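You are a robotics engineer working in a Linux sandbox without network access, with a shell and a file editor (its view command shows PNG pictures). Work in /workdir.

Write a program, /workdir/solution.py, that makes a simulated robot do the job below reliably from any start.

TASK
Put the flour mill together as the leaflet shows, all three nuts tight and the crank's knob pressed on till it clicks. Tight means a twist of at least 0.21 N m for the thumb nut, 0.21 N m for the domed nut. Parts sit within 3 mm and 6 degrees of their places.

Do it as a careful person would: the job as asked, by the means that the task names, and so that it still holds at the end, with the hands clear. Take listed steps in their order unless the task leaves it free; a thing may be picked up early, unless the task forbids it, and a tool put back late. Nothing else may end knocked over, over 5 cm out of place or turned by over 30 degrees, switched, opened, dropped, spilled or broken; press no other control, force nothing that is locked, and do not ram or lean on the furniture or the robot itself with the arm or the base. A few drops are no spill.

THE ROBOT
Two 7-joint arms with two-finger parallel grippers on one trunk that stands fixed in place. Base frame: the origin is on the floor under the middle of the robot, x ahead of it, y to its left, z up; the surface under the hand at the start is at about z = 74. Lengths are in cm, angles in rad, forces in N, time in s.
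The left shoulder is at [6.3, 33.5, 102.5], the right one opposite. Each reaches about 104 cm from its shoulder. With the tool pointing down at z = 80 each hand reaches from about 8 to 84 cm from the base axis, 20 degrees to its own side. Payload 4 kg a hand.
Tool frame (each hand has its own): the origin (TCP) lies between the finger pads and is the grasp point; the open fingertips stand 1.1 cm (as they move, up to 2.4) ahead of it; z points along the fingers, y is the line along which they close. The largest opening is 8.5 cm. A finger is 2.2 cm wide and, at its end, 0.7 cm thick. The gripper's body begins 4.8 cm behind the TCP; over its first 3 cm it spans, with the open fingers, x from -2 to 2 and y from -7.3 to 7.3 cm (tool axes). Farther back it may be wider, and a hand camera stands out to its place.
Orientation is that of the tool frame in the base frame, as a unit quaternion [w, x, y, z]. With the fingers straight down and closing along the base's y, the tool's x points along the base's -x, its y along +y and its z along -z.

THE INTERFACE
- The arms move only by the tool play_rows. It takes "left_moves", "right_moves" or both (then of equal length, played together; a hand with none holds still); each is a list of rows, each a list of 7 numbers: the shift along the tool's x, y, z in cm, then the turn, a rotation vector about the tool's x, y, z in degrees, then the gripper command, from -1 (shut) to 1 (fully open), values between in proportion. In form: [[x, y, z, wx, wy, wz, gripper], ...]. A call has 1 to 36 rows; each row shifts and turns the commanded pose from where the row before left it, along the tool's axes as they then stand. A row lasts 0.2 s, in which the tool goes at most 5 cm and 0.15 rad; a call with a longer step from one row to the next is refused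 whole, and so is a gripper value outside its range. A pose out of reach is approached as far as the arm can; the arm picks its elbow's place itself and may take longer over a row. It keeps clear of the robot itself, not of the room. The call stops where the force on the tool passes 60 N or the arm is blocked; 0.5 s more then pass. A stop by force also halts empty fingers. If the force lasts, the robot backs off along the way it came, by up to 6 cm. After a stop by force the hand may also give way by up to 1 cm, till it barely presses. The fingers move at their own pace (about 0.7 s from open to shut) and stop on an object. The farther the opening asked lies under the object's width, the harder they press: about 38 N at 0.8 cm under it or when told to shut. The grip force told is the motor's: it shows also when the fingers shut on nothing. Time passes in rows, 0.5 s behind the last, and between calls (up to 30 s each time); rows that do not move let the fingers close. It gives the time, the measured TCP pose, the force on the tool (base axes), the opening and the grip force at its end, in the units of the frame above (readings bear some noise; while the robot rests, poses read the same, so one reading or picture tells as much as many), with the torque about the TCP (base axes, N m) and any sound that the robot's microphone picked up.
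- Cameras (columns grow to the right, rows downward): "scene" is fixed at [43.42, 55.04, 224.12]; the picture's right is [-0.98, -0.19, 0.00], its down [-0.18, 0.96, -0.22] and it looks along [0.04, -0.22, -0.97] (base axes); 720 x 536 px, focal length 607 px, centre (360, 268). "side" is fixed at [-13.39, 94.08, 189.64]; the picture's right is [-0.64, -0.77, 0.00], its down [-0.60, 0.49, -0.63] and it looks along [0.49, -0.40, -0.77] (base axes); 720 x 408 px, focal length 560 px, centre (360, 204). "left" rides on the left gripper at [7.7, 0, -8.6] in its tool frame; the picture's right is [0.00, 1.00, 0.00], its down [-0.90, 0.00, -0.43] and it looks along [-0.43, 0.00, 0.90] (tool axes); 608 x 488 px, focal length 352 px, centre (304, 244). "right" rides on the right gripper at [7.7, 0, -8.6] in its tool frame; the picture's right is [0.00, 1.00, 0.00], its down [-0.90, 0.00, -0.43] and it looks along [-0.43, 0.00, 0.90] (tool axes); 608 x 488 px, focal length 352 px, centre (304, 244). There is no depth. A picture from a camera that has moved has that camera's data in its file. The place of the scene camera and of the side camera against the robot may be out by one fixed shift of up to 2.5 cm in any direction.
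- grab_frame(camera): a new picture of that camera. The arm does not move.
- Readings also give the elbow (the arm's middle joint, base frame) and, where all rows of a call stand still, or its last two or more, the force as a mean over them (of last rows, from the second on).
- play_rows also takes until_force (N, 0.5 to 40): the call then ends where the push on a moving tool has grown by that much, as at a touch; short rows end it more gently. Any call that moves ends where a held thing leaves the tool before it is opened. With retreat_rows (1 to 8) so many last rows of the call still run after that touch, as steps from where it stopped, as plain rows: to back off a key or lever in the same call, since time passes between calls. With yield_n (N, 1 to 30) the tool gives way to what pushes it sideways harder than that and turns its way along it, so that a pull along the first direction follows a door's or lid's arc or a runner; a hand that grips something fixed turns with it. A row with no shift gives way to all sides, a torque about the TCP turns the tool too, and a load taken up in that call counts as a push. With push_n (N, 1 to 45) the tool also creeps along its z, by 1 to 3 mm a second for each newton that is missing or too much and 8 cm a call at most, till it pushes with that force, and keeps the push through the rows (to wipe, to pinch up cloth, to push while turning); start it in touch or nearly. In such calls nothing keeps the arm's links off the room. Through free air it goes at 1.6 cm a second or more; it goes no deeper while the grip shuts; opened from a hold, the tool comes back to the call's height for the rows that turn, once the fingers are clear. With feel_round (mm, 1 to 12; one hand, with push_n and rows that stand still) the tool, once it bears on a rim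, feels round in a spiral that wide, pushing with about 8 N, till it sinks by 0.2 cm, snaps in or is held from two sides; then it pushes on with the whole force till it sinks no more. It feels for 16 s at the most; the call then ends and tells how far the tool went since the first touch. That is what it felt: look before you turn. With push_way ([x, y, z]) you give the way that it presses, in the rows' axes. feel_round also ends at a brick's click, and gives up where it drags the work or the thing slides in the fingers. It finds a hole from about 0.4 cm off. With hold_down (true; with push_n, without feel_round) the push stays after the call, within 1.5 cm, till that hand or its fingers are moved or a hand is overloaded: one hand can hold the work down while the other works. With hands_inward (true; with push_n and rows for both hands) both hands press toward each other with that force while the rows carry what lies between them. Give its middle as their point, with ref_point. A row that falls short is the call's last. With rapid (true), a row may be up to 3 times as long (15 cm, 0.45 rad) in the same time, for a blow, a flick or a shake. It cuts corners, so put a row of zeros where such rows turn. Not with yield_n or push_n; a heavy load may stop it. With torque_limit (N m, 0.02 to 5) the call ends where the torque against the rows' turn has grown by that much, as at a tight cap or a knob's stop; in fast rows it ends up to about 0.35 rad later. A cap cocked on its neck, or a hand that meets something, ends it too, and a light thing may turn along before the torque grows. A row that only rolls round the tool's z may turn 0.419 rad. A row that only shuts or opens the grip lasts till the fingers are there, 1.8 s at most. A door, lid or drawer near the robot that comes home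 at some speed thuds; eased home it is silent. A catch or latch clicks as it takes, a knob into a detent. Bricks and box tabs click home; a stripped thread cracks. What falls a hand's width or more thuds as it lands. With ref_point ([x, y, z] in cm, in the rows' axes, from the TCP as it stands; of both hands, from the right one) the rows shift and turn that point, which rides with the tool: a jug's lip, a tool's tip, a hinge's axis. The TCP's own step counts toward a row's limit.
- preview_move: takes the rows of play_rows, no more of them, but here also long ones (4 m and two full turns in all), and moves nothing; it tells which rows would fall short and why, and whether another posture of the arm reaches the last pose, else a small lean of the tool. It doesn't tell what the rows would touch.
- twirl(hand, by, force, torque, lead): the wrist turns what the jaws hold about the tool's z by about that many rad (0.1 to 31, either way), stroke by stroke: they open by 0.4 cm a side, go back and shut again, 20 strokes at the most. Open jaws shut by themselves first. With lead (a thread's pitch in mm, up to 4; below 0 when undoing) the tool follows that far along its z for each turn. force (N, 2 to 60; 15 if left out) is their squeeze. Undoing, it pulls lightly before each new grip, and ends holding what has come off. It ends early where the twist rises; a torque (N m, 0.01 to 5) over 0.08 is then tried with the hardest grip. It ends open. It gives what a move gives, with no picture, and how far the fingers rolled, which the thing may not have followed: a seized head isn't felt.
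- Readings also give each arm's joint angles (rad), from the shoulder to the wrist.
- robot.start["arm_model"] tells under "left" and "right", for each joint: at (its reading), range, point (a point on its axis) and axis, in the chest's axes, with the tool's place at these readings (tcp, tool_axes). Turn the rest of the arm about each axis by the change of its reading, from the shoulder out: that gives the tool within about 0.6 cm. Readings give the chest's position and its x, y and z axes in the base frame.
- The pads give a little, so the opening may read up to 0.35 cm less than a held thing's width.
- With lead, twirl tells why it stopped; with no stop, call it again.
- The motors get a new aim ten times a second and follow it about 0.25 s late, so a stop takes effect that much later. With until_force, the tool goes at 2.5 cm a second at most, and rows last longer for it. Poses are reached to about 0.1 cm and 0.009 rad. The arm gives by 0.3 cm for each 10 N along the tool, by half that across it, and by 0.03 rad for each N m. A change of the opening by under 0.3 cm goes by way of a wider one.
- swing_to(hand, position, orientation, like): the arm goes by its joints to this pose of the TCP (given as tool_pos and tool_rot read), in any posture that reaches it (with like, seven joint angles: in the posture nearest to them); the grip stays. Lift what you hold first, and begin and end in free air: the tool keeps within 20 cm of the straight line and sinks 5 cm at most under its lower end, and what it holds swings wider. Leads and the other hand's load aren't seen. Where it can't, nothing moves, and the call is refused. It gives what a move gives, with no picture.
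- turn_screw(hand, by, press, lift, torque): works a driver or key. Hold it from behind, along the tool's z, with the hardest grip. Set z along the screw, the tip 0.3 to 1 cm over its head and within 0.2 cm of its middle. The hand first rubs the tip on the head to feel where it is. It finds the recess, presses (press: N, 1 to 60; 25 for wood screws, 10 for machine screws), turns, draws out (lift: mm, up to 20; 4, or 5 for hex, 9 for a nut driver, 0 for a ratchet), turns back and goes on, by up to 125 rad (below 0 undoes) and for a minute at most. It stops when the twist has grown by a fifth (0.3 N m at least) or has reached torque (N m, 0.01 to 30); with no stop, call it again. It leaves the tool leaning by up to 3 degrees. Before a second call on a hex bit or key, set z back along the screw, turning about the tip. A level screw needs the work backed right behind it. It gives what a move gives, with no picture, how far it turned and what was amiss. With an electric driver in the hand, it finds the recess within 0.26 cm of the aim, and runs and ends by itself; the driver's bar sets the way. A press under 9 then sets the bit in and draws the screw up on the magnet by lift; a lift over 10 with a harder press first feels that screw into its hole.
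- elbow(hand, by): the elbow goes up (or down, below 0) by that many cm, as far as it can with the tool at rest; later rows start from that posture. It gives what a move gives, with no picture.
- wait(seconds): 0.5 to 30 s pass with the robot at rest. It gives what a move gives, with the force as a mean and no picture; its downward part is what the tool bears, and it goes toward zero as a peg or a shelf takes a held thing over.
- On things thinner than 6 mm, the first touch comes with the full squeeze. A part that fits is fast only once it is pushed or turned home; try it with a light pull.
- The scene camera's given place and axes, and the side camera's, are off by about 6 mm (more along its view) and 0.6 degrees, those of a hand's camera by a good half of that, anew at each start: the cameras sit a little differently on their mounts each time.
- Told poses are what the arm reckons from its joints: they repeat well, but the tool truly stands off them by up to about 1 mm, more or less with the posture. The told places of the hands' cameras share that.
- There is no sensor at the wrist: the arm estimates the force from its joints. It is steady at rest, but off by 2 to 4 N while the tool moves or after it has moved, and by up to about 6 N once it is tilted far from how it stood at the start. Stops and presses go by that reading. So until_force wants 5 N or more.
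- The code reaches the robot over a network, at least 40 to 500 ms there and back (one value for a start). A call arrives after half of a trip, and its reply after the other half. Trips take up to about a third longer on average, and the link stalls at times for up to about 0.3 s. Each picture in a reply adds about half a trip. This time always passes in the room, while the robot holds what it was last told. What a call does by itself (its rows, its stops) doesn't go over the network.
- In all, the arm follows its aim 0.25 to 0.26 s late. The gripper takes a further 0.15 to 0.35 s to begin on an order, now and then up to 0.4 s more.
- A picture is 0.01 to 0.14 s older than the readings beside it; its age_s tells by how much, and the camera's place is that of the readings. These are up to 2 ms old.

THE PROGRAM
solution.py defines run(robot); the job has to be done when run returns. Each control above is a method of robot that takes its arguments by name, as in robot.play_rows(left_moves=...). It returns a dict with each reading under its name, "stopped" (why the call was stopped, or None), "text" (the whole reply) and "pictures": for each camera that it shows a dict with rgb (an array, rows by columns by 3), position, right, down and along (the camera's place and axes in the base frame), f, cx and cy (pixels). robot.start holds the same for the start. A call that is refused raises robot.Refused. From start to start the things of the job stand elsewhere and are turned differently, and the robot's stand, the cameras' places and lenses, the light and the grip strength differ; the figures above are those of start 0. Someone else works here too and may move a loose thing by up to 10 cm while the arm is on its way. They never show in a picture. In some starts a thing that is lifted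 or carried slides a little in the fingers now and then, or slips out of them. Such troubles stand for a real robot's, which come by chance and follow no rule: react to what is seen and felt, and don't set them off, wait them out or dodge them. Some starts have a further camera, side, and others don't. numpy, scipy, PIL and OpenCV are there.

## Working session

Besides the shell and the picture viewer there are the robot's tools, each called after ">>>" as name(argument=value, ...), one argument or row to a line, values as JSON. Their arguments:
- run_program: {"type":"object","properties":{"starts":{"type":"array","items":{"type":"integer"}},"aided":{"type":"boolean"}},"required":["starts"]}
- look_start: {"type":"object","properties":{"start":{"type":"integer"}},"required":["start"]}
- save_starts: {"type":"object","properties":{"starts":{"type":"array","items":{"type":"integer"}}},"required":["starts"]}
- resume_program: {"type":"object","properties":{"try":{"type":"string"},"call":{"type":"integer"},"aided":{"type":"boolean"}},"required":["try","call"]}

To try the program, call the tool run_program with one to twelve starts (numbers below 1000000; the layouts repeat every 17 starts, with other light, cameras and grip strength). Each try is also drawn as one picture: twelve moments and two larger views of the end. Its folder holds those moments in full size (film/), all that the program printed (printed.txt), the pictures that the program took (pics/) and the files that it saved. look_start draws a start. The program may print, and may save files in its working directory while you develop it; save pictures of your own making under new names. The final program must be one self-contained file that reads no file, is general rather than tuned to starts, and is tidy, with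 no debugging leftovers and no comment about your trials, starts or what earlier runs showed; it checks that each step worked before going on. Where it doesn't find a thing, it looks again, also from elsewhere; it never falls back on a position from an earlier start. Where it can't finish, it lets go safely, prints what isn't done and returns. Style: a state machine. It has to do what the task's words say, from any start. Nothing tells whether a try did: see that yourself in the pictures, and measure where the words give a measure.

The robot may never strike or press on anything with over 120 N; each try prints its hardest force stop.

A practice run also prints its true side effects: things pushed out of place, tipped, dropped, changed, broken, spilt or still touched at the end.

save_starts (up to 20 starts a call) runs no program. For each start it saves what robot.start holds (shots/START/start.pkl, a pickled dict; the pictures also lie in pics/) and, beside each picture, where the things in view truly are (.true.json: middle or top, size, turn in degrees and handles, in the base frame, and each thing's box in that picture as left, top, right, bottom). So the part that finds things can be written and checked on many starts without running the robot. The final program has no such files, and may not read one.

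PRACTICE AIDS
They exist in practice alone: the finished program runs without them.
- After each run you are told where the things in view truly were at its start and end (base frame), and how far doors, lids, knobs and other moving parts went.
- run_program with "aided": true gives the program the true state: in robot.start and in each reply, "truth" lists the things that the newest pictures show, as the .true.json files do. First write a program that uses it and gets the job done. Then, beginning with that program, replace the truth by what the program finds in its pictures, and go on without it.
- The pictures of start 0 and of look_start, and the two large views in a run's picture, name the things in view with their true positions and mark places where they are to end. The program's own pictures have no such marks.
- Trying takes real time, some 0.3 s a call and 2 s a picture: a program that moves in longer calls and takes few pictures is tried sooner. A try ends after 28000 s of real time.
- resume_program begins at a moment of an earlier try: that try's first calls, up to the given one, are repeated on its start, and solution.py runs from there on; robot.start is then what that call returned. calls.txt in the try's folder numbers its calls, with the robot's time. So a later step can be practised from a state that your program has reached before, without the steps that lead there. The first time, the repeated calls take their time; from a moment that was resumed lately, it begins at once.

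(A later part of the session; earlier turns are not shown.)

View /workdir/v/a.png

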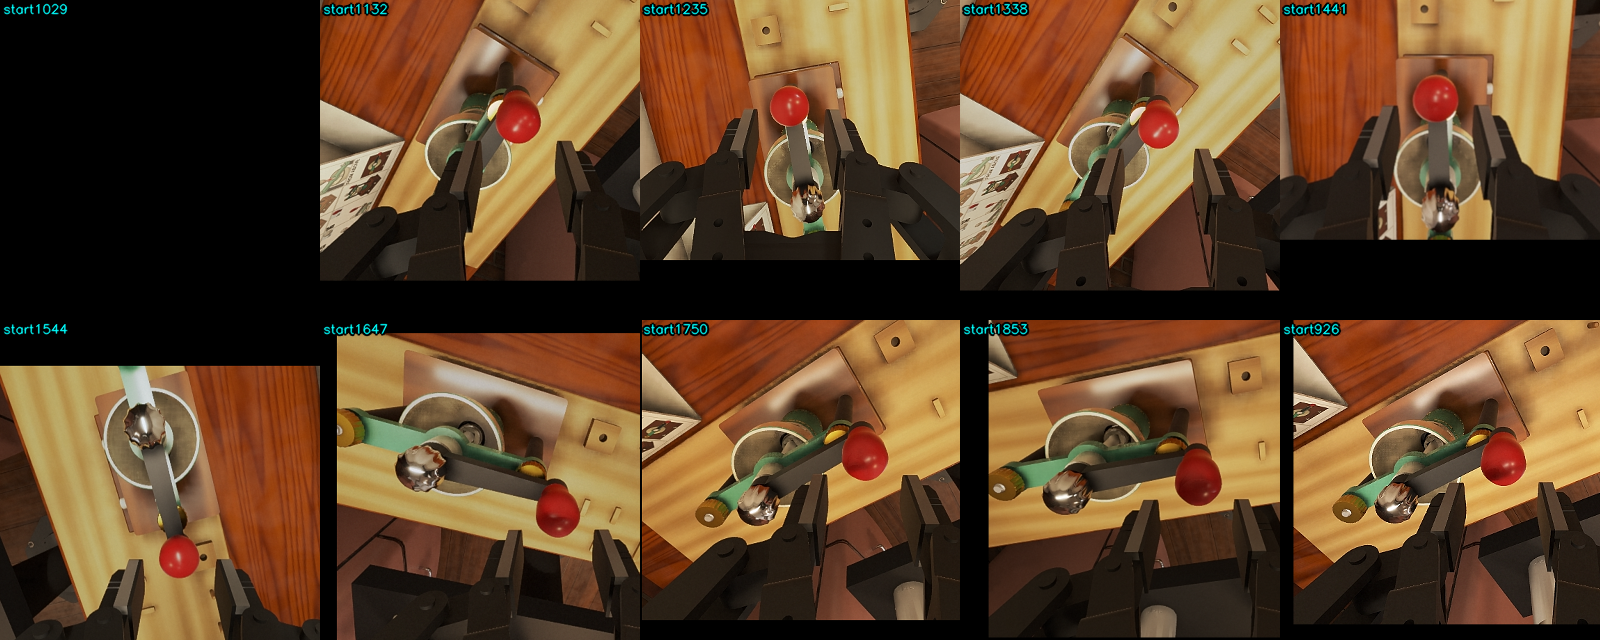

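```bash
cd /workdir && cat src/00_head.py src/35_kit.py src/60_planner.py
```

```text
"""Assembles the flour mill in the order of its leaflet.

Lengths are in cm, forces in N, and angles in degrees except for joints and rotation vectors.
Poses are 4 x 4 matrices in the robot's base frame.
"""
import copy
import itertools
from collections import namedtuple
from enum import Enum, auto
from functools import cached_property

import cv2
import numpy as np
from scipy.spatial.transform import Rotation


class Setback(Exception):
    """A step did not go as planned."""


# ---------------------------------------------------------------- the kit and the room
# In the mill's frame the origin lies on the floor under the spindle, and the drawers open toward -x.

TABLE, BOARD, PLINTH, DECK = 74.0, 75.2, 76.2, 82.2
ROD_Y, ROD_TOP, SLOT_Y, CRANK_ARM = 7.5, 96.78, 4.7, 9.5
LEAFLET = box(0, 12, 16.5, 60, 0, 33).at(shift(8.3, 0, TABLE) @ turn('y', 16))
LEAFLET_FOOT = box(8.5, 28, 16.8, 60, 70, 75)
ROOM = [box(-23.8, 28, -60, 60, 60, TABLE), box(27.5, 60, -150, 150, 0, 250), box(-30, 28, -150, -61, 0, 90.5),
        box(-20, 28, -150, -64, 0, 95), box(-130, -50, 29, 100, 0, 162), box(-130, 28, 88, 150, 0, 250),
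        LEAFLET, LEAFLET_FOOT]
TRAY = Block(-21.48, 7.36, -43.87, 43.87, TABLE, BOARD)
STAND = Block(0.52, 4.9, -19.37, -14.98, BOARD, 77.37)
BASE = [Block(-6.53, 6.53, -9.98, 9.98, 79.75, DECK), Block(-6.3, 6.3, -9.73, 9.73, PLINTH - 0.1, 79.75),
        Block(-8.74, 6.3, -9.93, 9.93, BOARD, PLINTH - 0.1)]
RESTS = [Block(x0, x1, y - 0.5, y + 0.5, BOARD, 76) for x0, x1, rows
         in ((-11.9, -8.3, (-19, -25)), (-18.8, -14.4, (-23.5, -32.5))) for y in rows]
PEGS = [post(0.45, BOARD, top, x, y)
        for x, y, top in ((2.7, -39, 76.4), (-4, -39, 76.4), (2.7, -24.4, 77.7), (2.7, -31.3, 77.7))]
RODS = [Lathe((DECK, 0.387), (95.05, 0.387), (95.05, 0.314), (ROD_TOP, 0.314), pose=shift(y=y))
        for y in (ROD_Y, -ROD_Y)]
OPENINGS = [tube(1, 80, DECK)] + [Block(-6.3, 4, y - 2.9, y + 2.9, PLINTH - 0.1, 79.75) for y in (SLOT_Y, -SLOT_Y)]
BODY = Shape([*BASE, *RODS], OPENINGS, 0.5)
MILL = Shape([*BASE, *RODS, TRAY, STAND], OPENINGS, 0.7)
HOLE = Shape([Block(-6.53, 6.53, -9.98, 9.98, -2.4, 0)], [tube(1, -2.2, 0)], 0.3)
ROD_TIP = Shape([Lathe((-5, 0.387), (-1.73, 0.387), (-1.73, 0.314), (0, 0.314))], step=0.1)
NUT_FOOT = Shape([tube(0.95, 0, 0.1)], [tube(0.37, 0, 0.1)], 0.1)
DRAWER_RIM = Shape([Block(-3.46, 5.38, -2.4, 2.4, 0.2, 0.3)], step=0.4)
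SUPPORTS = [TRAY, *RESTS, STAND, BASE[2], BASE[0]]


def ground_level(points):
    """The height of what a loose part would rest on, at points in the mill's frame."""
    level = np.full(len(points), TABLE, np.float32)
    for block in SUPPORTS:
        level[np.all((points[:, :2] > block.low[:2]) & (points[:, :2] < block.high[:2]), 1)] = block.high[2]
    return level


def tip_reach(opening):
    """How far the fingertips stand ahead of the TCP."""
    return float(np.sqrt(5.715 ** 2 - (opening / 2 - 0.49) ** 2) - 3.27)


# The tool's pose in the part's frame. Grasps of one family differ only by their spin about the part's axis.
# The line of closing may slope by up to the sine `slope`.
Grasp = namedtuple('Grasp', 'tool width cost family spin slope')
# A grasp of this cost is too weak to fit a part with.
FETCH_ONLY = 7.0

# Colours, as lowest and highest (hue in degrees, saturation, value).
GLARE = [((-30, 0, 0.8), (330, 0.25, 1))]
PINE = [((33, 0.25, 0.55), (58, 0.72, 1))]
MAHOGANY = [((10, 0.7, 0.15), (27, 1, 1))]
WOOD = [((22, 0, 0), (60, 0.95, 1))]
DARK = [((22, 0, 0), (330, 0.85, 0.45)), ((-30, 0, 0), (330, 0.45, 0.75))]
GREEN = [((55, 0, 0), (330, 1, 1)), ((35, 0, 0), (55, 0.8, 0.6))]
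WHITE = [((-30, 0, 0.55), (330, 0.33, 1)), ((27, 0, 0), (38, 0.5, 1))]
STEEL = [((-30, 0, 0), (330, 0.3, 1)), ((18, 0, 0), (40, 0.5, 1)), ((22, 0, 0), (36, 0.72, 0.65))]
BRONZE = [((19, 0.75, 0), (38, 1, 1)), ((28, 0.4, 0.65), (45, 1, 1))] + GLARE
BRASS = [((23, 0.9, 0), (27, 1, 1)), ((27, 0.72, 0), (60, 1, 1)), ((42, 0.2, 0.6), (62, 1, 1))] + GLARE
BRICK = [((6, 0.5, 0), (18, 0.88, 1)), ((18, 0.5, 0.3), (25, 0.8, 1))]
RED = [((-15, 0.4, 0), (12, 1, 1))]


class Grip:
    """A place where the pads can take a part: from the heights `low` up, or from `high` down if it is inverted.

    The tool's heading is one of `yaws` at the spot `at`, and the whole may be spun about the part's axis.
    """

    ALL_ROUND = range(0, 360, 15)

    def __init__(self, width, low, high=None, at=(0, 0), yaws=(0,), spins=ALL_ROUND,
                 leans=(-35, -15, 0, 15, 25, 35, 55, 70), depths=(1.15, 0.45), cost=0.0, frame=np.eye(4)):
        self.width, self.grasps = width, []
        ends = [shift(z=low)] + ([] if high is None else [shift(z=high) @ turn('x', 180)])
        for (side, end), yaw, lean, depth in itertools.product(enumerate(ends), yaws, leans, depths):
            if lean == 0 and depth != depths[0]:
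                continue
            rise = depth * np.cos(np.radians(lean)) + 1.1 * abs(np.sin(np.radians(lean)))
            tool = frame @ shift(*at) @ end @ shift(z=rise) @ aim(yaw, lean) @ shift(z=depth - tip_reach(width))
            price = cost + max(lean / 100, -lean / 12) + 1.5 * (depth != depths[0])
            self.grasps += [Grasp(turn('z', spin) @ tool, width, price, (self, side, yaw, lean, depth), spin,
                                  0.3 if len(spins) > 2 else 0.75) for spin in spins]


def flats(width, low, high=None, x=0.0, spins=(0,), **options):
    """A grip across two faces that run along x."""
    return Grip(width, low, high, (x, 0), (0, 180), spins, **{'depths': (1.15,), **options})


def faces(thickness, low, x):
    """A grip across the top and the bottom of a part that lies on its side."""
    return flats(thickness, low, -low, x, leans=(0, 15, 35), cost=1, frame=shift(z=thickness / 2) @ turn('x', -90))


def ends(length):
    """Grips from end to end, to pull a lying part out of a tight spot."""
    return [Grip(length, low, yaws=(90, 270), leans=(0,), cost=4 + 2 * low, frame=shift(z=length / 2) @ turn('y', -90))
            for low in (-0.7, 0.05)]


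class Kind:
    """A sort of part. Its origin lies in its foot, and z is up as it sits in the mill.

    period: the turn about z after which it looks the same, 0 if it is round
    lying: the turns that lay it on its side; reversible: whether it is the same upside down
    mark: points and their colour that tell it from a lookalike, if that is not simply its whole body
    """

    def __init__(self, name, colour, shape, grips, period=0, lying=(turn('y', 90),), reversible=False, mark=None):
        self.name, self.colour, self.shape, self.mark = name, colour, shape, mark or (shape.core, colour)
        self.grasps = [grasp for grip in grips for grasp in grip.grasps]
        self.period, self.lying, self.reversible = period, lying, reversible


ON_EITHER_SIDE = turn('x', 90), turn('x', -90)
DRAWER = Kind(
    'drawer', WOOD,
    Shape([Block(-3.46, 5.75, -2.78, 2.78, 0, 3.1), Block(-3.96, -3.46, -2.8, 2.8, 0, 3.5),
           Lathe((0, 0.47), (0.95, 0.47), (0.95, 0.88), (1.8, 0.88), pose=shift(-3.96, 0, 1.92) @ turn('y', -90))],
          [Block(-3.46, 5.38, -2.4, 2.4, 0.44, 3.1)], 0.4),
    [flats(5.6, 1.0, 2.2, -2.3), flats(5.6, 1.7, x=-2.3, cost=1), flats(5.6, 1.0, 2.5, 2, cost=1), faces(3.1, 1, 0),
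     flats(5.6, 0.5, x=-2.3, leans=(90,), cost=2),
     *(Grip(0.45, 1.5, at=(0.5, y), yaws=(0, 180), spins=(0,), depths=(1.15,), cost=2) for y in (2.59, -2.59))],
    360, (turn('y', 90), *ON_EITHER_SIDE),
    mark=(np.array([[x, y, 2.4] for x in (-5.5, -5.2) for y in (-0.4, 0, 0.4)]), WHITE))
BEARING = Kind(
    'bearing', BRONZE,
    Shape([Lathe((0, 0.98), (1.6, 0.98), (1.6, 1.54), (2.4, 1.54))], [Lathe((0, 0.63), (2.15, 0.63), (2.4, 0.78))]),
    [Grip(3.1, 1.72, 2.25), Grip(3.1, 0.6, cost=1), *ends(2.4)], lying=(turn('y', 68),))
SPINDLE = Kind(
    'spindle', STEEL,
    Shape([Lathe((0, 0.59), (2.2, 0.59), (2.2, 1.11), (2.6, 1.11)), square(0.58, 2.6, 7.1),
           tube(0.59, 7.1, 16.62), square(0.405, 16.62, 17.72), tube(0.3, 17.72, 19.2)], step=0.25),
    [Grip(1.18, 13.2, depths=(1.5,)), Grip(1.18, 8, leans=(-35, 55), depths=(-0.45, -1.0), cost=2),
     Grip(1.18, 7.5, leans=(90,), depths=(0.5,), cost=2)],
    90, (turn('y', 92),))
LOWER_STONE = Kind(
    'lower millstone', BRICK, Shape([tube(2.4, 0, 1.8)], [square(0.63, 0, 1.8)]),
    [Grip(4.75, 0.2, 1.6), *ends(1.8)], 90)
WORM = Kind(
    'feed worm', STEEL, Shape([tube(1.13, 0, 3.0)], [square(0.63, 0, 3.0)]), [Grip(2.5, 0.4, 2.6), *ends(3)],
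    90, reversible=True)
UPPER_STONE = Kind(
    'upper millstone', DARK, Shape([tube(2.4, 0, 1.5)], [tube(1.48, 0, 1.5)]), [Grip(4.75, 0.2, 1.4), *ends(1.5)],
    reversible=True)
CASE = Kind(
    'stone case', GREEN, Shape([tube(2.96, 0, 5.4)], [tube(2.5, 0, 5.4)], 0.3), [Grip(5.9, 2.3, 3.2), *ends(5.4)],
    reversible=True)
HOPPER = Kind(
    'hopper', WOOD,
    Shape([Lathe((0, 2.44), (0.65, 2.44), (0.65, 2.9), (1.15, 2.9), (1.15, 2.32), (5.2, 4.51), (7, 4.52))],
          [Lathe((0, 1.7), (1, 1.7), (5.3, 4.22), (7, 4.26))], 0.35),
    [Grip(0.35, 5.5, at=(0, 4.38), yaws=(0, 180), depths=(1.15,)),
     Grip(5.8, -0.3, 2.1, leans=(55, 70, 85), depths=(1.15,), cost=3)], lying=(turn('y', 70),))
PILLAR = Kind(
    'pillar', DARK, Shape([tube(1, 0, 11.8)], [tube(0.5, 0, 11.8)], 0.3),
    [Grip(2.0, 8.2, depths=(1.5,)), Grip(2.0, 6, 5.8, leans=(-35, 55), depths=(0.15, -0.25), cost=2),
     Grip(2.0, 5.5, 6.3, leans=(90,), depths=(0.75,), cost=3)], reversible=True)
BRIDGE = Kind(
    'bridge bar', GREEN + GLARE,
    Shape([Block(-ROD_Y, ROD_Y, -1.11, 1.11, 0, 1), tube(2, 0, 1)] + [tube(1.4, 0, 1, x) for x in (ROD_Y, -ROD_Y)],
          [tube(1.03, 0, 1)] + [tube(0.47, 0, 1, x) for x in (ROD_Y, -ROD_Y)], 0.3),
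    [flats(4.0, -0.3, leans=(0,)), flats(2.2, 0.15, x=3.3, spins=(0, 180), cost=-0.5), faces(1.0, 0.1, 0)],
    180, (turn('x', 90),), True)
BUSH = Kind(
    'bush', WHITE,
    Shape([Lathe((0, 0.97), (0.9, 0.97), (0.9, 1.36), (3.1, 1.36))], [Lathe((0, 0.62), (2.85, 0.62), (3.1, 0.79))]),
    [Grip(2.8, 1.15, 2.85), *ends(3.1)])
THUMB_NUT = Kind(
    'thumb nut', BRASS, Shape([Lathe((0, 0.9), (0.33, 0.9), (0.33, 1.33), (1.42, 1.33))], [tube(0.42, 0, 1.42)]),
    [Grip(2.75, 0.2, 1.2), *ends(1.4)])
CRANK = Kind(
    'crank', DARK,
    Shape([Block(0, CRANK_ARM, -0.8, 0.8, 0, 1.2), tube(1.29, 0, 1.2), tube(1.1, 0, 1.2, CRANK_ARM),
           Lathe((1.2, 0.39), (3.25, 0.39), (3.5, 0.25), pose=shift(CRANK_ARM))], [square(0.43, 0, 1.2)], 0.25),
    [flats(1.6, 0.15, 1.15, 4.0), flats(1.55, 0.15, x=6.5, cost=1), flats(2.55, 0.15, cost=2.5),
     flats(2.2, -0.6, 1.8, CRANK_ARM, leans=(85,), cost=3), faces(1.2, 0.1, 4.5),
     Grip(0.75, 1.45, at=(CRANK_ARM, 0), yaws=(90, 270), spins=(0,), depths=(1.15,), cost=FETCH_ONLY)],
    360, (*ON_EITHER_SIDE, turn('y', 192)))
DOMED_NUT = Kind(
    'domed nut', STEEL,
    Shape([tube(0.93, 0, 0.4), Fluted(12, 0.035, (0.4, 1.38), (1.75, 1.38)),
           Lathe((1.65, 1.33), (1.85, 1.31), (2.05, 1.19), (2.25, 0.8), (2.42, 0.01))], [tube(0.33, 0, 1.4)], 0.15),
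    [Grip(2.9, 0.25, 1.95, spins=range(15, 360, 30)), *ends(2.4)], 30,
    (turn('y', 90) @ turn('z', 15), turn('y', 158), turn('y', 158) @ turn('z', 15)))
KNOB = Kind(
    'knob', RED, Shape([Lathe((0, 1.08), (0.9, 1.08), (2.2, 1.44), (3.2, 1.44), (4.03, 1.0), (4.3, 0.01))]),
    [Grip(2.9, 1.2, 4.0), *ends(4.3)], lying=(turn('y', 90), turn('y', 79)))
DRAWER_PUSH = Grip(0.0, 1.2, at=(-6.86, 0), spins=(0,), leans=(0,))
CRANK_PIN = Grip(0.75, 0.25, leans=(55, 70, 85), depths=(0.9,))
NUTS = THUMB_NUT, DOMED_NUT
KEYED = LOWER_STONE, WORM, CRANK


class Part:
    """One step of the leaflet. The part goes to its seat against the direction `way`, over the length `stroke`."""

    def __init__(self, kind, seat, mouth, way=UP):
        self.kind, self.seat, self.way = kind, seat, np.array(way, float)
        self.stroke = mouth - seat[:3, 3] @ self.way
        self.on_spindle = mouth == SPINDLE_TOP
        clear = self.way * (self.stroke + 1)
        self.lane = np.vstack([line(0 * UP, clear), line(clear, clear + (5 - 3.5 * self.way[2]) * UP)])
        self.pose = self.last_seen = None
        self.fitted, self.to_fasten = False, kind in (*NUTS, KNOB)
        self.missed_at, self.failed_grasps = [], []

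    @property
    def solids(self):
        return [] if self.pose is None else [solid.at(self.pose) for solid in self.kind.shape.solids]

    @property
    def centre(self):
        return moved(self.pose, self.kind.shape.centre)

    def outline(self, pose):
        return moved(pose, thinned(self.kind.shape.points, 150))

    def doubts(self, pose):
        """How often the part was expected at this pose and was not there."""
        centre = shift(*self.kind.shape.centre)
        return sum(distance(pose @ centre, each @ centre) < 0.8 and angle(pose[:3, 2], each[:3, 2]) < 45
                   for each in self.missed_at)


SPINDLE_TOP, DRAWER_AJAR = 100.0, 4.55


def leaflet():
    """The parts in the order in which they go on."""
    return [*(Part(DRAWER, shift(-2.35 - DRAWER_AJAR, y, PLINTH), 12.3, (-1, 0, 0)) for y in (SLOT_Y, -SLOT_Y)),
            Part(BEARING, shift(z=80.6), DECK),
            Part(SPINDLE, shift(z=80.8), 83.0),
            Part(LOWER_STONE, shift(z=83.4), SPINDLE_TOP),
            Part(WORM, shift(z=85.2), SPINDLE_TOP),
            Part(UPPER_STONE, shift(z=85.2), SPINDLE_TOP),
            Part(CASE, shift(z=DECK), SPINDLE_TOP),
            Part(HOPPER, shift(z=86.97), SPINDLE_TOP),
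            *(Part(PILLAR, shift(0, y, DECK), ROD_TOP) for y in (ROD_Y, -ROD_Y)),
            Part(BRIDGE, shift(z=94.0) @ turn('z', 90), SPINDLE_TOP),
            Part(BUSH, shift(z=94.1), SPINDLE_TOP),
            *(Part(THUMB_NUT, shift(0, y, 95.0), ROD_TOP) for y in (ROD_Y, -ROD_Y)),
            Part(CRANK, shift(z=97.42) @ turn('z', -90), SPINDLE_TOP),
            Part(DOMED_NUT, shift(z=98.62), SPINDLE_TOP),
            Part(KNOB, shift(0, -CRANK_ARM, 98.62), 100.92)]


# ---------------------------------------------------------------- choosing grasps

# A grasp that works at one place: the fingers' opening, and the posture in which to hover before it.
Option = namedtuple('Option', 'cost grasp opening posture')
# A pick with one hand, where to set the part down (None means its seat), and whether it is to topple there.
Move = namedtuple('Move', 'cost hand option target topples', defaults=[False])
NO_MOVE = Move(np.inf, None, None, None)
# Attitudes from which a long, flat part falls upright; the gentler ones come first.
TOPPLING = [turn('x', 45), turn('x', -45)], [turn('y', -60)]
HOVER = 6.0
STRAIGHT_UP = line(0 * UP, HOVER * UP)


def options(hand, grasps, pose, lane, solids, slacks=(2.2, 0.8), margin=0.25):
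    """The grasps of a part at a pose from which the hand can draw back through the offsets of `lane`."""
    tools = pose @ np.array([grasp.tool for grasp in grasps])
    widths = np.array([grasp.width for grasp in grasps])
    costs = np.array([grasp.cost for grasp in grasps]) + 6 * np.abs(tools[:, 2, 1])
    costs += 0.15 * np.maximum(-np.sign(hand.chain.shoulder[1]) * (tools[:, 1, 3] - 25 * tools[:, 1, 2]) - 15, 0)
    openings = np.zeros(len(grasps))
    sensible = (tools[:, 2, 2] < 0.1) & (np.abs(tools[:, 2, 1]) < [grasp.slope for grasp in grasps])
    for width, (rank, slack) in itertools.product(set(widths), enumerate(slacks)):
        rows = np.flatnonzero(sensible & (widths == width) & (openings == 0))
        balls = np.vstack([hand_balls(min(width + slack, WIDEST)), hand_balls(width)])
        pads = balls[:, 3] < 0.4
        room = np.full(len(grasps), 1.5)
        for offset in lane:
            centres = moved(tools[rows], balls[:, :3]) + offset
            room[rows] = np.minimum(room[rows], clearance(solids + hand.body, centres[:, ~pads], balls[~pads, 3], 1.5))
            pad_room = clearance(solids, centres[:, pads], balls[pads, 3], 0.5) + 0.17
            rows = rows[np.minimum(room[rows], pad_room) > margin]
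        openings[rows] = min(width + slack, WIDEST)
        beside = clearance(solids, moved(tools[rows], balls[pads, :3]) + 0.4 * UP, balls[pads, 3], 0.5)
        costs[rows] += 1.5 * rank + 1.2 * (1.5 - room[rows]) ** 2 + 8 * (0.5 - beside)
    rows = np.flatnonzero(openings)
    if not len(rows):
        return []
    strains, postures = hand.reach(np.stack([shift(*lane[-1]) @ tools[rows], tools[rows]], 1), solids, margin)
    return sorted((Option(costs[row] + strain, grasps[row], openings[row], posture)
                   for row, strain, posture in zip(rows, strains, postures) if np.isfinite(strain)),
                  key=lambda option: option.cost)


def free_spots(tray, kind, solids, away_from=None):
    """Roomy spots of the tray, those near the mill's front first; away from points, they keep off that front too."""
    spots = np.array([(x, y, BOARD + 1.3) for x in (-15, -12, -8, -4, 0) for y in range(-38, 39, 2)])
    standing = [solid for solid in solids if solid.pose[2, 3] > BOARD]
    room = clearance(standing, moved(tray, spots)[:, None], enough=3.5 + kind.shape.size / 2)
    merit = room - 0.1 * np.abs(spots[:, 1])
    if away_from is not None:
        gaps = np.linalg.norm(moved(tray, spots)[:, None] - away_from, axis=2).min(1)
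        merit[np.minimum(np.abs(spots[:, 1]) - 11, gaps - 6) < kind.shape.size / 2] = -np.inf
    for _ in range(4):
        best = spots[merit.argmax()]
        merit[np.linalg.norm(spots - best, axis=1) < 7] = -np.inf
        yield best


class Planner:
    """Finds the next move that brings a part nearer to its seat: straight there, or to a free spot of the tray."""

    def __init__(self, hands, tray, part, way_out, seat, lane, solids):
        self.hands, self.tray, self.kind, self.solids = hands, tray, part.kind, solids
        self.attitude = placed(part.pose, 0)
        spots = np.vstack([thinned(self.kind.shape.points, 150), self.kind.shape.core[:50]])
        clear = {}
        for grasp in self.kind.grasps:
            if grasp.family not in clear:
                balls = hand_balls(grasp.width)
                balls = balls[balls[:, 2] < -2]
                gaps = np.linalg.norm(moved(grasp.tool, balls[:, :3])[:, None] - spots, axis=2) - balls[:, 3:]
                clear[grasp.family] = gaps.min() > 0.1
        self.grasps = [grasp for grasp in self.kind.grasps if clear[grasp.family]]
        failures = [sum(np.abs(part.pose @ grasp.tool - tool).max() < 0.45 for tool in part.failed_grasps)
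                    for grasp in self.grasps]
        grasps = [grasp._replace(cost=grasp.cost + 3 * count ** 2) for grasp, count in zip(self.grasps, failures)]
        slacks, margin = ((2.2, 0.8, 0.45), -0.05) if part.doubts(part.pose) else ((2.2, 0.8), 0.25)
        self.start = self.place(part.pose, grasps, way_out, slacks, margin)
        self.seat = self.place(seat, [grasp for grasp in self.grasps if self.can_fit(grasp)], lane, (0.8,))

    def can_fit(self, grasp):
        """A nut has to be held along its axis, and a drawer so that the camera sees the mill."""
        if self.kind in NUTS and grasp.tool[2, 2] > -0.99 or self.kind is DRAWER and grasp.tool[0, 0] < -0.1:
            return False
        return grasp.cost < FETCH_ONLY

    def place(self, pose, grasps=None, lane=STRAIGHT_UP, slacks=(2.2, 0.8), margin=0.25):
        """The best option at a pose for each hand and each distinct way to hold the part."""
        return {(hand, option.grasp.family, option.grasp.spin % (self.kind.period or 1)): option for hand in self.hands
                for option in options(hand, grasps or self.grasps, pose, lane, self.solids, slacks, margin)[::-1]}

    @staticmethod
    def link(first, second, target=None, onward=0.0):
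        moves = [Move(first[key].cost + second[key].cost + onward, key[0], first[key], target)
                 for key in first if key in second and np.isfinite(onward)]
        return min(moves, key=lambda move: move.cost, default=NO_MOVE)

    def stages(self, spot, attitudes, yaws=range(0, 360, 45)):
        """The part resting at a spot of the tray in each of the attitudes, with its options there."""
        shape, found = self.kind.shape, []
        for attitude, yaw in itertools.product(attitudes, yaws):
            pose = turn('z', yaw) @ attitude @ shift(*-shape.centre)
            pose = self.tray @ shift(*spot[:2], BOARD - moved(pose, shape.points)[:, 2].min()) @ pose
            if clearance(self.solids, moved(pose, shape.points) + 0.7 * UP) > 0.6:
                found.append((pose, self.place(pose)))
        return found

    def set_down(self, spot, aside):
        """The best move to a spot: to stand upright, or else half way there, to topple, or just as the part lies."""
        period, lying, all_round = self.kind.period, self.kind.lying, range(0, 360, 45)
        unturned = max([np.eye(4), *lying, turn('x', 180)], key=lambda each: each[2] @ self.attitude[2])
        tiers = [([np.eye(4)], range(0, period or 1, 30 if period == 90 else 45), False), (lying[:1], all_round, False),
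                 *((attitudes, all_round, True) for attitudes in TOPPLING if period > 90),
                 ([unturned], all_round, False)]
        later = []
        for attitudes, yaws, topples in tiers:
            moves, reached = [], []
            for pose, place in self.stages(spot, attitudes, yaws):
                if pose[2, 2] > 0.999:
                    onward = 0 if aside else self.link(place, self.seat).cost
                elif topples:
                    onward = 12 + 10 * abs(pose[2, 0])
                else:
                    onward = 0.6 * min((self.link(place, then).cost + rest for then, rest in later), default=np.inf)
                moves.append(self.link(self.start, place, pose, onward + 5)._replace(topples=topples))
                reached.append((place, onward + 5))
            if any(move.hand for move in moves):
                return min(moves, key=lambda move: move.cost)
            later += reached
        return NO_MOVE

    def next_move(self, away_from=None, is_started=False):
        """A part that is only to be taken away from some points, or is not upright, is set down on the tray first."""
        aside = away_from is not None
        is_ready = self.attitude[2, 2] > 0.999 or is_started or self.kind is SPINDLE
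        best = self.link(self.start, {} if aside else self.seat, onward=0 if is_ready else 25)
        for spot in free_spots(self.tray, self.kind, self.solids, away_from):
            if best.cost < (11 if best.target is None else 23) or not self.start:
                break
            best = min(best, self.set_down(spot, aside), key=lambda move: move.cost)
        return best
```

```bash
cd /workdir && cat src/70_job.py
```

```text
# ---------------------------------------------------------------- the job

class State(Enum):
    SURVEY = auto()
    CHOOSE = auto()
    SEARCH = auto()
    APPROACH = auto()
    PICK = auto()
    SET_DOWN = auto()
    CARRY = auto()
    INSERT = auto()
    STEADY = auto()
    TIGHTEN = auto()
    PRESS = auto()
    RELEASE = auto()
    SHUT = auto()
    CHECK = auto()
    RECOVER = auto()
    FINISH = auto()
    END = auto()


TOUCH = 7.0
PITCH = 0.125
THIN_WALL = 0.5
# A nut is tightened as far as the grip allows, in N m for each N of it, but to within these limits.
TORQUE_PER_GRIP, TORQUES = 0.0135, (0.25, 0.42)
# How many setbacks, and how many states in all, one step of the leaflet may take.
PATIENCE, STAMINA = 9, 140
# The heights over its seat between which a part is led from the mill's axis to the mouth as it was seen.
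BENDS = {LOWER_STONE: (0, 13), WORM: (0, 11), UPPER_STONE: (0, 11), CASE: (3.2, 4.2), BUSH: (1.2, 2.7)}
TWIRL_ROOM = [post(3.5, 98, 104), post(7.3, 103.5, 109), post(10.5, 108.5, 135)]


class Job(Bench):
    """The state machine. Each state is the method of its name, which returns the next state."""

    def __init__(self, robot):
        super().__init__(robot)
        self.setbacks = self.effort = 0
        self.lead_in = np.zeros(3)
        self.picked_at = None
        self.hover_level = 0.0

    def run(self):
        state = State.SURVEY
        while state is not State.END:
            self.effort += 1
            if self.setbacks > PATIENCE + 3 or self.effort > STAMINA:
                state = State.FINISH
            try:
                state = getattr(self, state.name.lower())()
            except Setback as setback:
                print(f'{state.name.lower()}, {self.part.kind.name if self.part else "mill"}: {setback}')
                self.setbacks += 1
                state = State.RECOVER

    # ---- motions that the states share

    def bring(self, pose, lane):
        """The best way to hold the part at a pose: the tool's pose there, and the posture for hovering."""
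        for option in self.ways_to(pose, lane) or self.ways_to(pose, lane, -0.15):
            return pose @ option.grasp.tool, option.posture
        raise Setback('the hand has no room to put it there')

    def resting_place(self):
        """A free spot of the tray where the hand can set its part down upright, or else where it was picked."""
        kind = self.part.kind
        for spot in free_spots(self.tray, kind, self.solids()):
            for yaw in range(0, kind.period or 1, 30):
                pose = self.tray @ shift(*spot[:2], BOARD) @ turn('z', yaw)
                room = clearance(self.solids(), moved(pose, kind.shape.points) + 0.7 * UP)
                if room > 0.6 and self.ways_to(pose, STRAIGHT_UP):
                    return pose
        pose = self.picked_at @ self.held
        points = moved(inverse(self.tray) @ pose, kind.shape.points)
        return shift(z=max((ground_level(points) - points[:, 2]).max(), 0)) @ pose

    def vantage(self, hover, posture):
        """A pose beside the hovering one from which the camera sees the mouth past the part, and its posture."""
        hand, part, solids = self.hand, self.part, self.obstacles(self.hand)
        middle = self.seat[:3, 3] + self.way * part.stroke
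        mouth, choices = middle + np.mgrid[-0.6:0.7:0.6, -0.6:0.7:0.6, -2.4:0.1:0.8].reshape(3, -1).T, []
        for reach, yaw in [(0, 0), *itertools.product((2.5, 4.5, 6.5), range(0, 360, 45))]:
            aside = shift(*moved(turn('z', yaw), [reach, 0, 0])) @ hover
            bent, view = hand.chain.polished(posture, aside), hand.prospect(aside)
            shown = view.shows(mouth, [solid.at(aside @ self.held) for solid in part.kind.shape.solids], 20)
            is_free = hand.gaps(np.linspace(bent, posture, 5), solids).min() > 1
            if reach == 0 or is_free and np.isfinite(hand.chain.strain(bent)):
                choices.append((shown.mean() - 0.02 * reach - 0.004 * angle(view.eye - middle, UP), aside, bent))
        return max(choices, key=lambda each: each[0])[1:]

    @property
    def goal(self):
        """The seat, turned as nearly like the held part as the part's shape allows."""
        yaw, period = heading(inverse(self.seat) @ self.carried), self.part.kind.period
        return self.seat @ turn('z', yaw - (wrapped(yaw, period) if period > 30 else 0))

    def line_at(self, height):
        """The pose that the held part should have at a height over its seat."""
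        share = np.interp(height, BENDS.get(self.part.kind, (-2, -1)), (0, 1))
        return shift(*self.way * height + share * self.lead_in) @ self.goal

    def tool_at(self, height):
        return self.line_at(height) @ inverse(self.held)

    def feed(self, arrival):
        """Moves the part on until it is at its seat or something holds it up."""
        end, stalls = 0 if self.part.kind is DRAWER else -0.3, 0
        while stalls < 2 and self.height > 0.15 and self.holds():
            before = self.height
            stopped = self.hand.slide(self.tool_at(before - 4 if before > 5 else end), 0.2, until_force=TOUCH)
            stalls = stalls + 1 if self.height > before - 0.15 else 0
            if stopped and stalls and self.height < arrival:
                break

    def wiggle(self, caught, reach):
        """Lifts a part that has caught, sets it straight, and lowers it while it swings to and fro across the spot."""
        hand, kind = self.hand, self.part.kind
        hand.slide(shift(*0.3 * self.way) @ hand.pose)
        hand.slide(self.tool_at(caught + 0.25), 0.3, until_force=10)
        yaw, poses = reach * (18 if kind in KEYED else 4 if kind in (BRIDGE, DRAWER) else 0), []
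        for row in range(34):
            across = self.mill @ turn('y', 90 * self.part.way[0]) @ turn('z', 11 * row + 400 * reach)
            pose = self.line_at(caught + 0.05 - 0.021 * row) @ turn('z', yaw * np.sin(0.76 * row))
            poses.append(shift(*across[:3, 0] * reach * np.sin(row * np.pi / 3)) @ pose @ inverse(self.held))
        hand.follow(poses, until_force=10)

    def let_go(self):
        if self.held is not None:
            self.part.last_seen = moved(self.carried, self.part.kind.shape.centre)
        self.held, self.hand.load = None, np.zeros((0, 4))
        self.hand.grip(self.hand.width + 0.9)

    def draw_back(self):
        """Takes the hand gently back up to where it hovered; tells whether it got there."""
        hand = self.hand
        if self.held is not None and self.part.kind is DRAWER and self.is_started(self.carried):
            if hand.slide(shift(*self.way * (self.part.stroke + 1 - self.height)) @ hand.pose, 0.5, until_force=10):
                return False
        for _ in range(2):
            if hand.pose[2, 3] < self.hover_level - 1:
                hand.slide(shift(z=self.hover_level - hand.pose[2, 3]) @ hand.pose, 0.5, until_force=12)
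        if hand.pose[2, 3] < self.hover_level - 1:
            return False
        self.hover_level = 0.0
        return True

    def leave(self):
        """Lets go and takes the hand away."""
        for attempt in range(3):
            if attempt or self.held is not None or not self.hand.opening:
                self.let_go()
            if self.draw_back():
                return
        raise Setback('the hand does not come free')

    # ---- the states

    def survey(self):
        """Finds the mill, calibrates the hand cameras on it and finds all parts."""
        pictures = self.link.robot.start['pictures']
        camera = 'side' if 'side' in pictures and self.setbacks % 2 else 'scene'
        if self.setbacks:
            pictures = self.link.call('grab_frame', camera=camera)['pictures']
        rough = rough_mill(View(pictures[camera]))
        if rough is None:
            raise Setback('the tray does not show')
        self.tray = self.mill = rough
        first = self.views_of(self.left, [OVERVIEW])
        for view in first:
            self.tray = self.mill = sweep(view, MILL, self.mill, (6, 6, 0, 0, 0, 4), (0.25, 1), pivot=self.mill)
        views = [first + self.views_of(self.left, LOOKOUTS['left']), self.views_of(self.right, LOOKOUTS['right'])]
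        if min(map(len, views)) < 3:
            raise Setback('the hands cannot get a view of it')
        self.calibrate(views)
        self.identify(views[0] + views[1], self.parts)
        self.unseen, self.setbacks = [], 0
        return State.CHOOSE

    def choose(self):
        """Takes the next step of the leaflet, unless a part must first be fetched from behind the growing mill."""
        if not self.loose or self.setbacks > PATIENCE:
            return State.FINISH
        if not self.the(SPINDLE).fitted:
            finished = [solid.at(self.mill @ part.seat) for part in self.parts[2:] for solid in part.kind.shape.solids]
            for self.part in self.loose[1:]:
                if (self.part.pose is not None and clearance(finished, self.part.centre[None], enough=15) < 15
                        and not self.planner(finished).start and self.planner().start):
                    return State.APPROACH
        self.part = self.loose[0]
        return State.SEARCH if self.part.pose is None else State.APPROACH

    def search(self):
        """Looks for the part on the mill and round where it was last seen, and then all over the table."""
        part, hand = self.part, self.hand
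        self.unseen, part.pose = [uncharted(part.kind.shape.high[2])], None
        if part.last_seen is not None and np.linalg.norm(np.cross(part.last_seen - self.seat[:3, 3], self.way)) < 7:
            part.pose = self.find_started() if part is self.loose[0] else None
        if part.last_seen is not None and part.pose is None:
            x, y, _ = moved(inverse(self.tray), part.last_seen)
            lookouts = [((x + dx, y + dy, BOARD), 30, None, (5, 15, 25, 35)) for dx in (-5, 5) for dy in (-5, 5)]
            self.identify(self.views_of(hand, lookouts), [part])
        if part.pose is None or part.doubts(part.pose) % 2 or self.setbacks % 3 == 2:
            hands = self.hand, self.other(self.hand)
            views = [view for each in hands for view in self.views_of(each, LOOKOUTS[each.name])]
            self.identify(views, self.loose, Finder.CONCEIVABLE)
        self.unseen = []
        if part.pose is None:
            raise Setback('it is nowhere to be seen')
        if self.is_started(part.pose) and self.height_of(part.pose) < 0.35 and not part.to_fasten:
            return State.SHUT if part.kind is DRAWER else State.CHECK
        return State.CHOOSE

    def approach(self):
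        """Chooses a grasp, hovers over the part, or a neighbour that is in its way, and looks at it closely."""
        self.move = self.next_move()
        self.part.last_seen = self.part.centre
        if self.move.hand is None:
            self.part.missed_at.append(self.part.pose)
            raise Setback('no grasp suits it')
        self.use(self.move.hand)
        hand, part, option = self.hand, self.part, self.move.option
        planned = part.pose @ option.grasp.tool
        self.draw_back()
        hand.travel(shift(*self.way_out()[-1]) @ planned, self.obstacles(hand), option.posture, option.opening)
        self.hover_level = hand.pose[2, 3]
        if distance(hand.pose, planned) > HOVER + 1:
            hand.slide(shift(z=HOVER) @ planned, 0.5, until_force=8)
        view = hand.look()
        pose = self.measure(view, part.pose, 1.2)
        if pose is None:
            part.missed_at.append(part.pose)
            raise Setback('it is no longer where it was')
        if part.doubts(pose) < 2 and self.is_other_way_up(view, pose):
            part.missed_at += [pose, pose]
            raise Setback('it lies the other way up')
        part.pose = settled(part.kind, pose)
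        return State.PICK if np.abs(planned - part.pose @ option.grasp.tool).max() < 0.45 else State.APPROACH

    def pick(self):
        """Takes hold of the part and lifts it, unless it can go on from where it is."""
        hand, part, grasp = self.hand, self.part, self.move.option.grasp
        tool = self.picked_at = part.pose @ grasp.tool
        part.failed_grasps.append(tool)
        over_rim = shift(*2.2 * part.pose[:3, 2]) @ tool
        stops = [over_rim, tool] if grasp.width < THIN_WALL and part.pose[2, 2] < 0.99 else [tool]
        hand.move(placed(tool, [*stops[0][:2, 3], tool[2, 3] + HOVER - 1]))
        for stop in stops:
            hand.ease(stop)
        hand.move(tool)
        hand.grip(0)
        if not self.holds():
            part.missed_at.append(part.pose)
            raise Setback('the fingers missed it')
        held = inverse(hand.pose) @ part.pose
        held[1, 3] = inverse(grasp.tool)[1, 3]
        self.take(held)
        part.pose = None
        if self.move.target is None and self.is_started(self.carried):
            return State.INSERT
        hand.move(shift(z=self.hover_level - hand.pose[2, 3]) @ hand.pose, step=1.2)
        if not self.inspect_load(hand.look(), is_known=False):
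            raise Setback('it does not sit in the fingers as it should')
        part.failed_grasps.pop()
        return State.CARRY if self.move.target is None else State.SET_DOWN

    def set_down(self):
        """Rests the part on a free spot, to take it anew."""
        hand, held = self.hand, self.held
        tool, posture = self.bring(self.move.target, STRAIGHT_UP)
        hand.travel(shift(z=HOVER) @ tool, self.obstacles(hand), posture)
        self.hover_level = hand.pose[2, 3]
        is_seen = self.inspect_load(hand.look())
        if self.has_slid(held):
            return State.SET_DOWN
        target = tool @ held
        tool = target @ inverse(self.held)
        hand.slide(shift(z=0.6) @ tool, 0.5, until_force=8)
        hand.slide(shift(z=-0.1 if is_seen else BOARD + 2 - tool[2, 3]) @ tool, 0.12, until_force=TOUCH)
        if self.move.topples:
            self.let_go()
            hand.slide(hand.pose @ shift(z=-3), 0.5, until_force=10)
        self.leave()
        self.part.pose = target
        return State.SEARCH if self.move.topples else State.CHOOSE

    def carry(self):
        """Brings the part before its seat, measures both in one picture and lines them up."""
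        hand, part, held = self.hand, self.part, self.held
        tool, posture = self.bring(self.seat, self.lane)
        aside, posture = self.vantage(shift(*self.lane[-1]) @ tool, posture)
        hand.travel(aside, self.obstacles(hand), posture)
        self.hover_level, view = hand.pose[2, 3], hand.look()
        if not self.inspect_load(view):
            raise Setback('it does not sit in the fingers as it should')
        if self.has_slid(held):
            return State.CARRY
        self.track(view)
        self.lead_in, self.link.sounds = self.sight_mouth(view), ''
        hand.move(shift(*self.lane[-1] - self.way * part.stroke) @ self.tool_at(part.stroke))
        hand.ease(self.tool_at(part.stroke + 1))
        hand.slide(self.tool_at(part.stroke + 0.5))
        return State.INSERT

    def insert(self):
        """Feeds the part to its seat, or a nut to its thread, and looks whether it got there."""
        kind, catches = self.part.kind, []
        arrival = 1.15 if kind in (*NUTS, DRAWER) else 0.7 if kind is KNOB else 0.45
        for _ in range(8):
            self.feed(arrival)
            view = self.hand.look()
            self.inspect_load(view)
            caught = ((moved(self.carried, kind.shape.core) - moved(self.goal, kind.shape.core)) @ self.way).max()
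            if (self.height if self.part.to_fasten else caught) < arrival:
                return {THUMB_NUT: State.TIGHTEN, DOMED_NUT: State.STEADY, KNOB: State.PRESS}.get(kind, State.RELEASE)
            repeats = sum(caught > earlier - 0.5 for earlier in catches)
            if repeats > 2 or angle(self.carried[:3, 2], UP) > 25:
                break
            catches.append(caught)
            self.track(view)
            self.wiggle(max(each for each in catches if each < caught + 0.3), 0.25 + 0.12 * repeats)
        raise Setback('it does not go on')

    def steady(self):
        """Holds the crank by its pin with the other hand, so that the spindle cannot turn with the domed nut."""
        helper, crank = self.other(self.hand), self.the(CRANK)
        pin = shift(CRANK_ARM, 0, 1.2)
        solids = self.solids(crank) + [solid.at(self.mill) for solid in TWIRL_ROOM]
        found = options(helper, CRANK_PIN.grasps, crank.pose @ pin, line(0 * UP, 3 * UP), solids, (2.2,))
        if not found:
            raise Setback('the other hand does not reach the crank')
        tool = pin @ found[0].grasp.tool
        helper.travel(shift(z=3) @ crank.pose @ tool, self.obstacles(helper), found[0].posture, found[0].opening)
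        self.sight_crank(helper.look(), self.hand.solids())
        self.helper = helper
        helper.move(crank.pose @ tool, step=0.5)
        helper.grip(0)
        if helper.width < 0.3:
            raise Setback('the other hand missed the crank')
        return State.TIGHTEN

    def tighten(self):
        """Screws the nut down, with the tool on the thread's axis, until it takes the torque."""
        hand, grasp = self.hand, self.move.option.grasp
        nut = self.line_at(self.height) @ turn('z', heading(inverse(self.held) @ inverse(grasp.tool)))
        tool, torque = nut @ grasp.tool, float(np.clip(TORQUE_PER_GRIP * hand.read('grip_force'), *TORQUES))
        if distance(tool, hand.pose) > 0.25 or angle(tool[:3, 2], hand.pose[:3, 2]) > 2:
            hand.grip(hand.width + 0.8)
            hand.move(tool, step=0.4)
            self.take(inverse(hand.pose) @ nut)
        height = self.height
        for stint in range(8):
            turns, why = hand.twirl(2, torque, PITCH)
            height = max(min(height - turns * PITCH, self.height), 0.2)
            if 'torque' in why and height < 0.5:
                self.part.to_fasten = False
                return State.RELEASE
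            if 'torque' in why:
                height -= hand.twirl(-1, torque, -PITCH)[0] * PITCH
            elif 'nothing' in why:
                raise Setback(why)
            if not -0.05 < self.height - height < 0.15:
                hand.slide(shift(z=height - self.height) @ hand.pose)
            if stint > 3:
                torque = max(0.85 * torque, TORQUES[0])
        raise Setback('it does not get tight')

    def press(self):
        """Presses the knob on until it clicks, and swings the crank to where the leaflet shows it."""
        hand, crank = self.hand, self.the(CRANK)
        forces = [14, 18, 24]
        while not any(sound in self.link.sounds for sound in ('snap', 'click')):
            if not forces:
                raise Setback('it does not click')
            hand.push(-UP, forces.pop(0), 10)
        self.part.to_fasten = False
        hand.slide(shift(z=0.25) @ hand.pose)
        swing = self.mill @ turn('z', heading(self.mill @ crank.seat @ inverse(crank.pose))) @ inverse(self.mill)
        hand.slide(swing @ hand.pose, 0.3, until_force=10)
        crank.pose = swing @ crank.pose
        return State.RELEASE

    def release(self):
        self.part.pose = self.line_at(0)
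        self.hover_level = max(self.hover_level, self.hand.pose[2, 3] + HOVER)
        self.leave()
        return State.SHUT if self.part.kind is DRAWER else State.CHECK

    def shut(self):
        """Pushes a drawer that stands ajar home by its knob."""
        hand, back = self.hand, self.way * (DRAWER_AJAR + 1.7)
        lane = np.vstack([line(0 * UP, back), line(back, back + HOVER * UP)])
        found = options(hand, DRAWER_PUSH.grasps, self.home, lane, self.solids(self.part), (0.01,), 0.1)
        if not found:
            raise Setback('the hand has no room to shut it')
        tool = self.home @ found[0].grasp.tool
        hand.travel(shift(*lane[-1]) @ tool, self.obstacles(hand), found[0].posture, 0)
        self.hover_level = hand.pose[2, 3]
        hand.ease(shift(*back) @ tool)
        hand.slide(shift(*self.way * 0.8) @ tool, 0.3, until_force=10)
        hand.slide(shift(*self.way * -0.3) @ tool, 0.1, until_force=TOUCH)
        self.part.pose = self.home
        hand.move(shift(*lane[-1]) @ tool)
        return State.CHECK

    def check(self):
        """Looks whether the part has stayed where it belongs."""
        part, view = self.part, self.hand.look()
        self.track(view)
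        pose = self.measure(view, placed(part.pose, self.home[:3, 3]), 0.6)
        if pose is None:
            raise Setback('it is not in its place')
        part.pose = pose
        if part.kind is DRAWER and self.height_of(pose) > 0.25 - DRAWER_AJAR:
            raise Setback('it is not quite shut')
        part.fitted, self.setbacks, self.effort = True, 0, 0
        return State.CHOOSE

    def recover(self):
        """Draws back from a failed step. A part that is still held is tried again or set down; a lost one is sought."""
        goes_on = self.setbacks <= PATIENCE
        if self.part is None:
            return State.SURVEY if goes_on else State.FINISH
        if self.held is not None and not self.holds():
            print(f'The {self.part.kind.name} has left the fingers.')
        elif self.held is not None and self.draw_back():
            self.use(self.hand)
            if self.move.target is None and self.setbacks % 2 and goes_on:
                return State.CARRY
            self.move = self.move._replace(target=self.resting_place(), topples=False)
            return State.SET_DOWN
        self.leave()
        return State.SEARCH if goes_on else State.FINISH

    def finish(self):
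        """Puts down what is still held, takes the hands clear and tells what is not done."""
        for hand in [self.hand, self.other(self.hand)] if self.hand else []:
            try:
                if self.held is not None:
                    self.hover_level = hand.pose[2, 3]
                    hand.slide(shift(z=TABLE - hand.pose[2, 3]) @ hand.pose, 0.4, until_force=TOUCH)
                    self.leave()
                self.dismiss_helper()
                self.park(hand)
            except Setback as setback:
                print(f'finish: {setback}')
        if self.loose:
            print('Not done:', ', '.join(part.kind.name for part in self.loose))
        else:
            print('The mill is put together.')
        return State.END


def run(robot):
    Job(robot).run()
```

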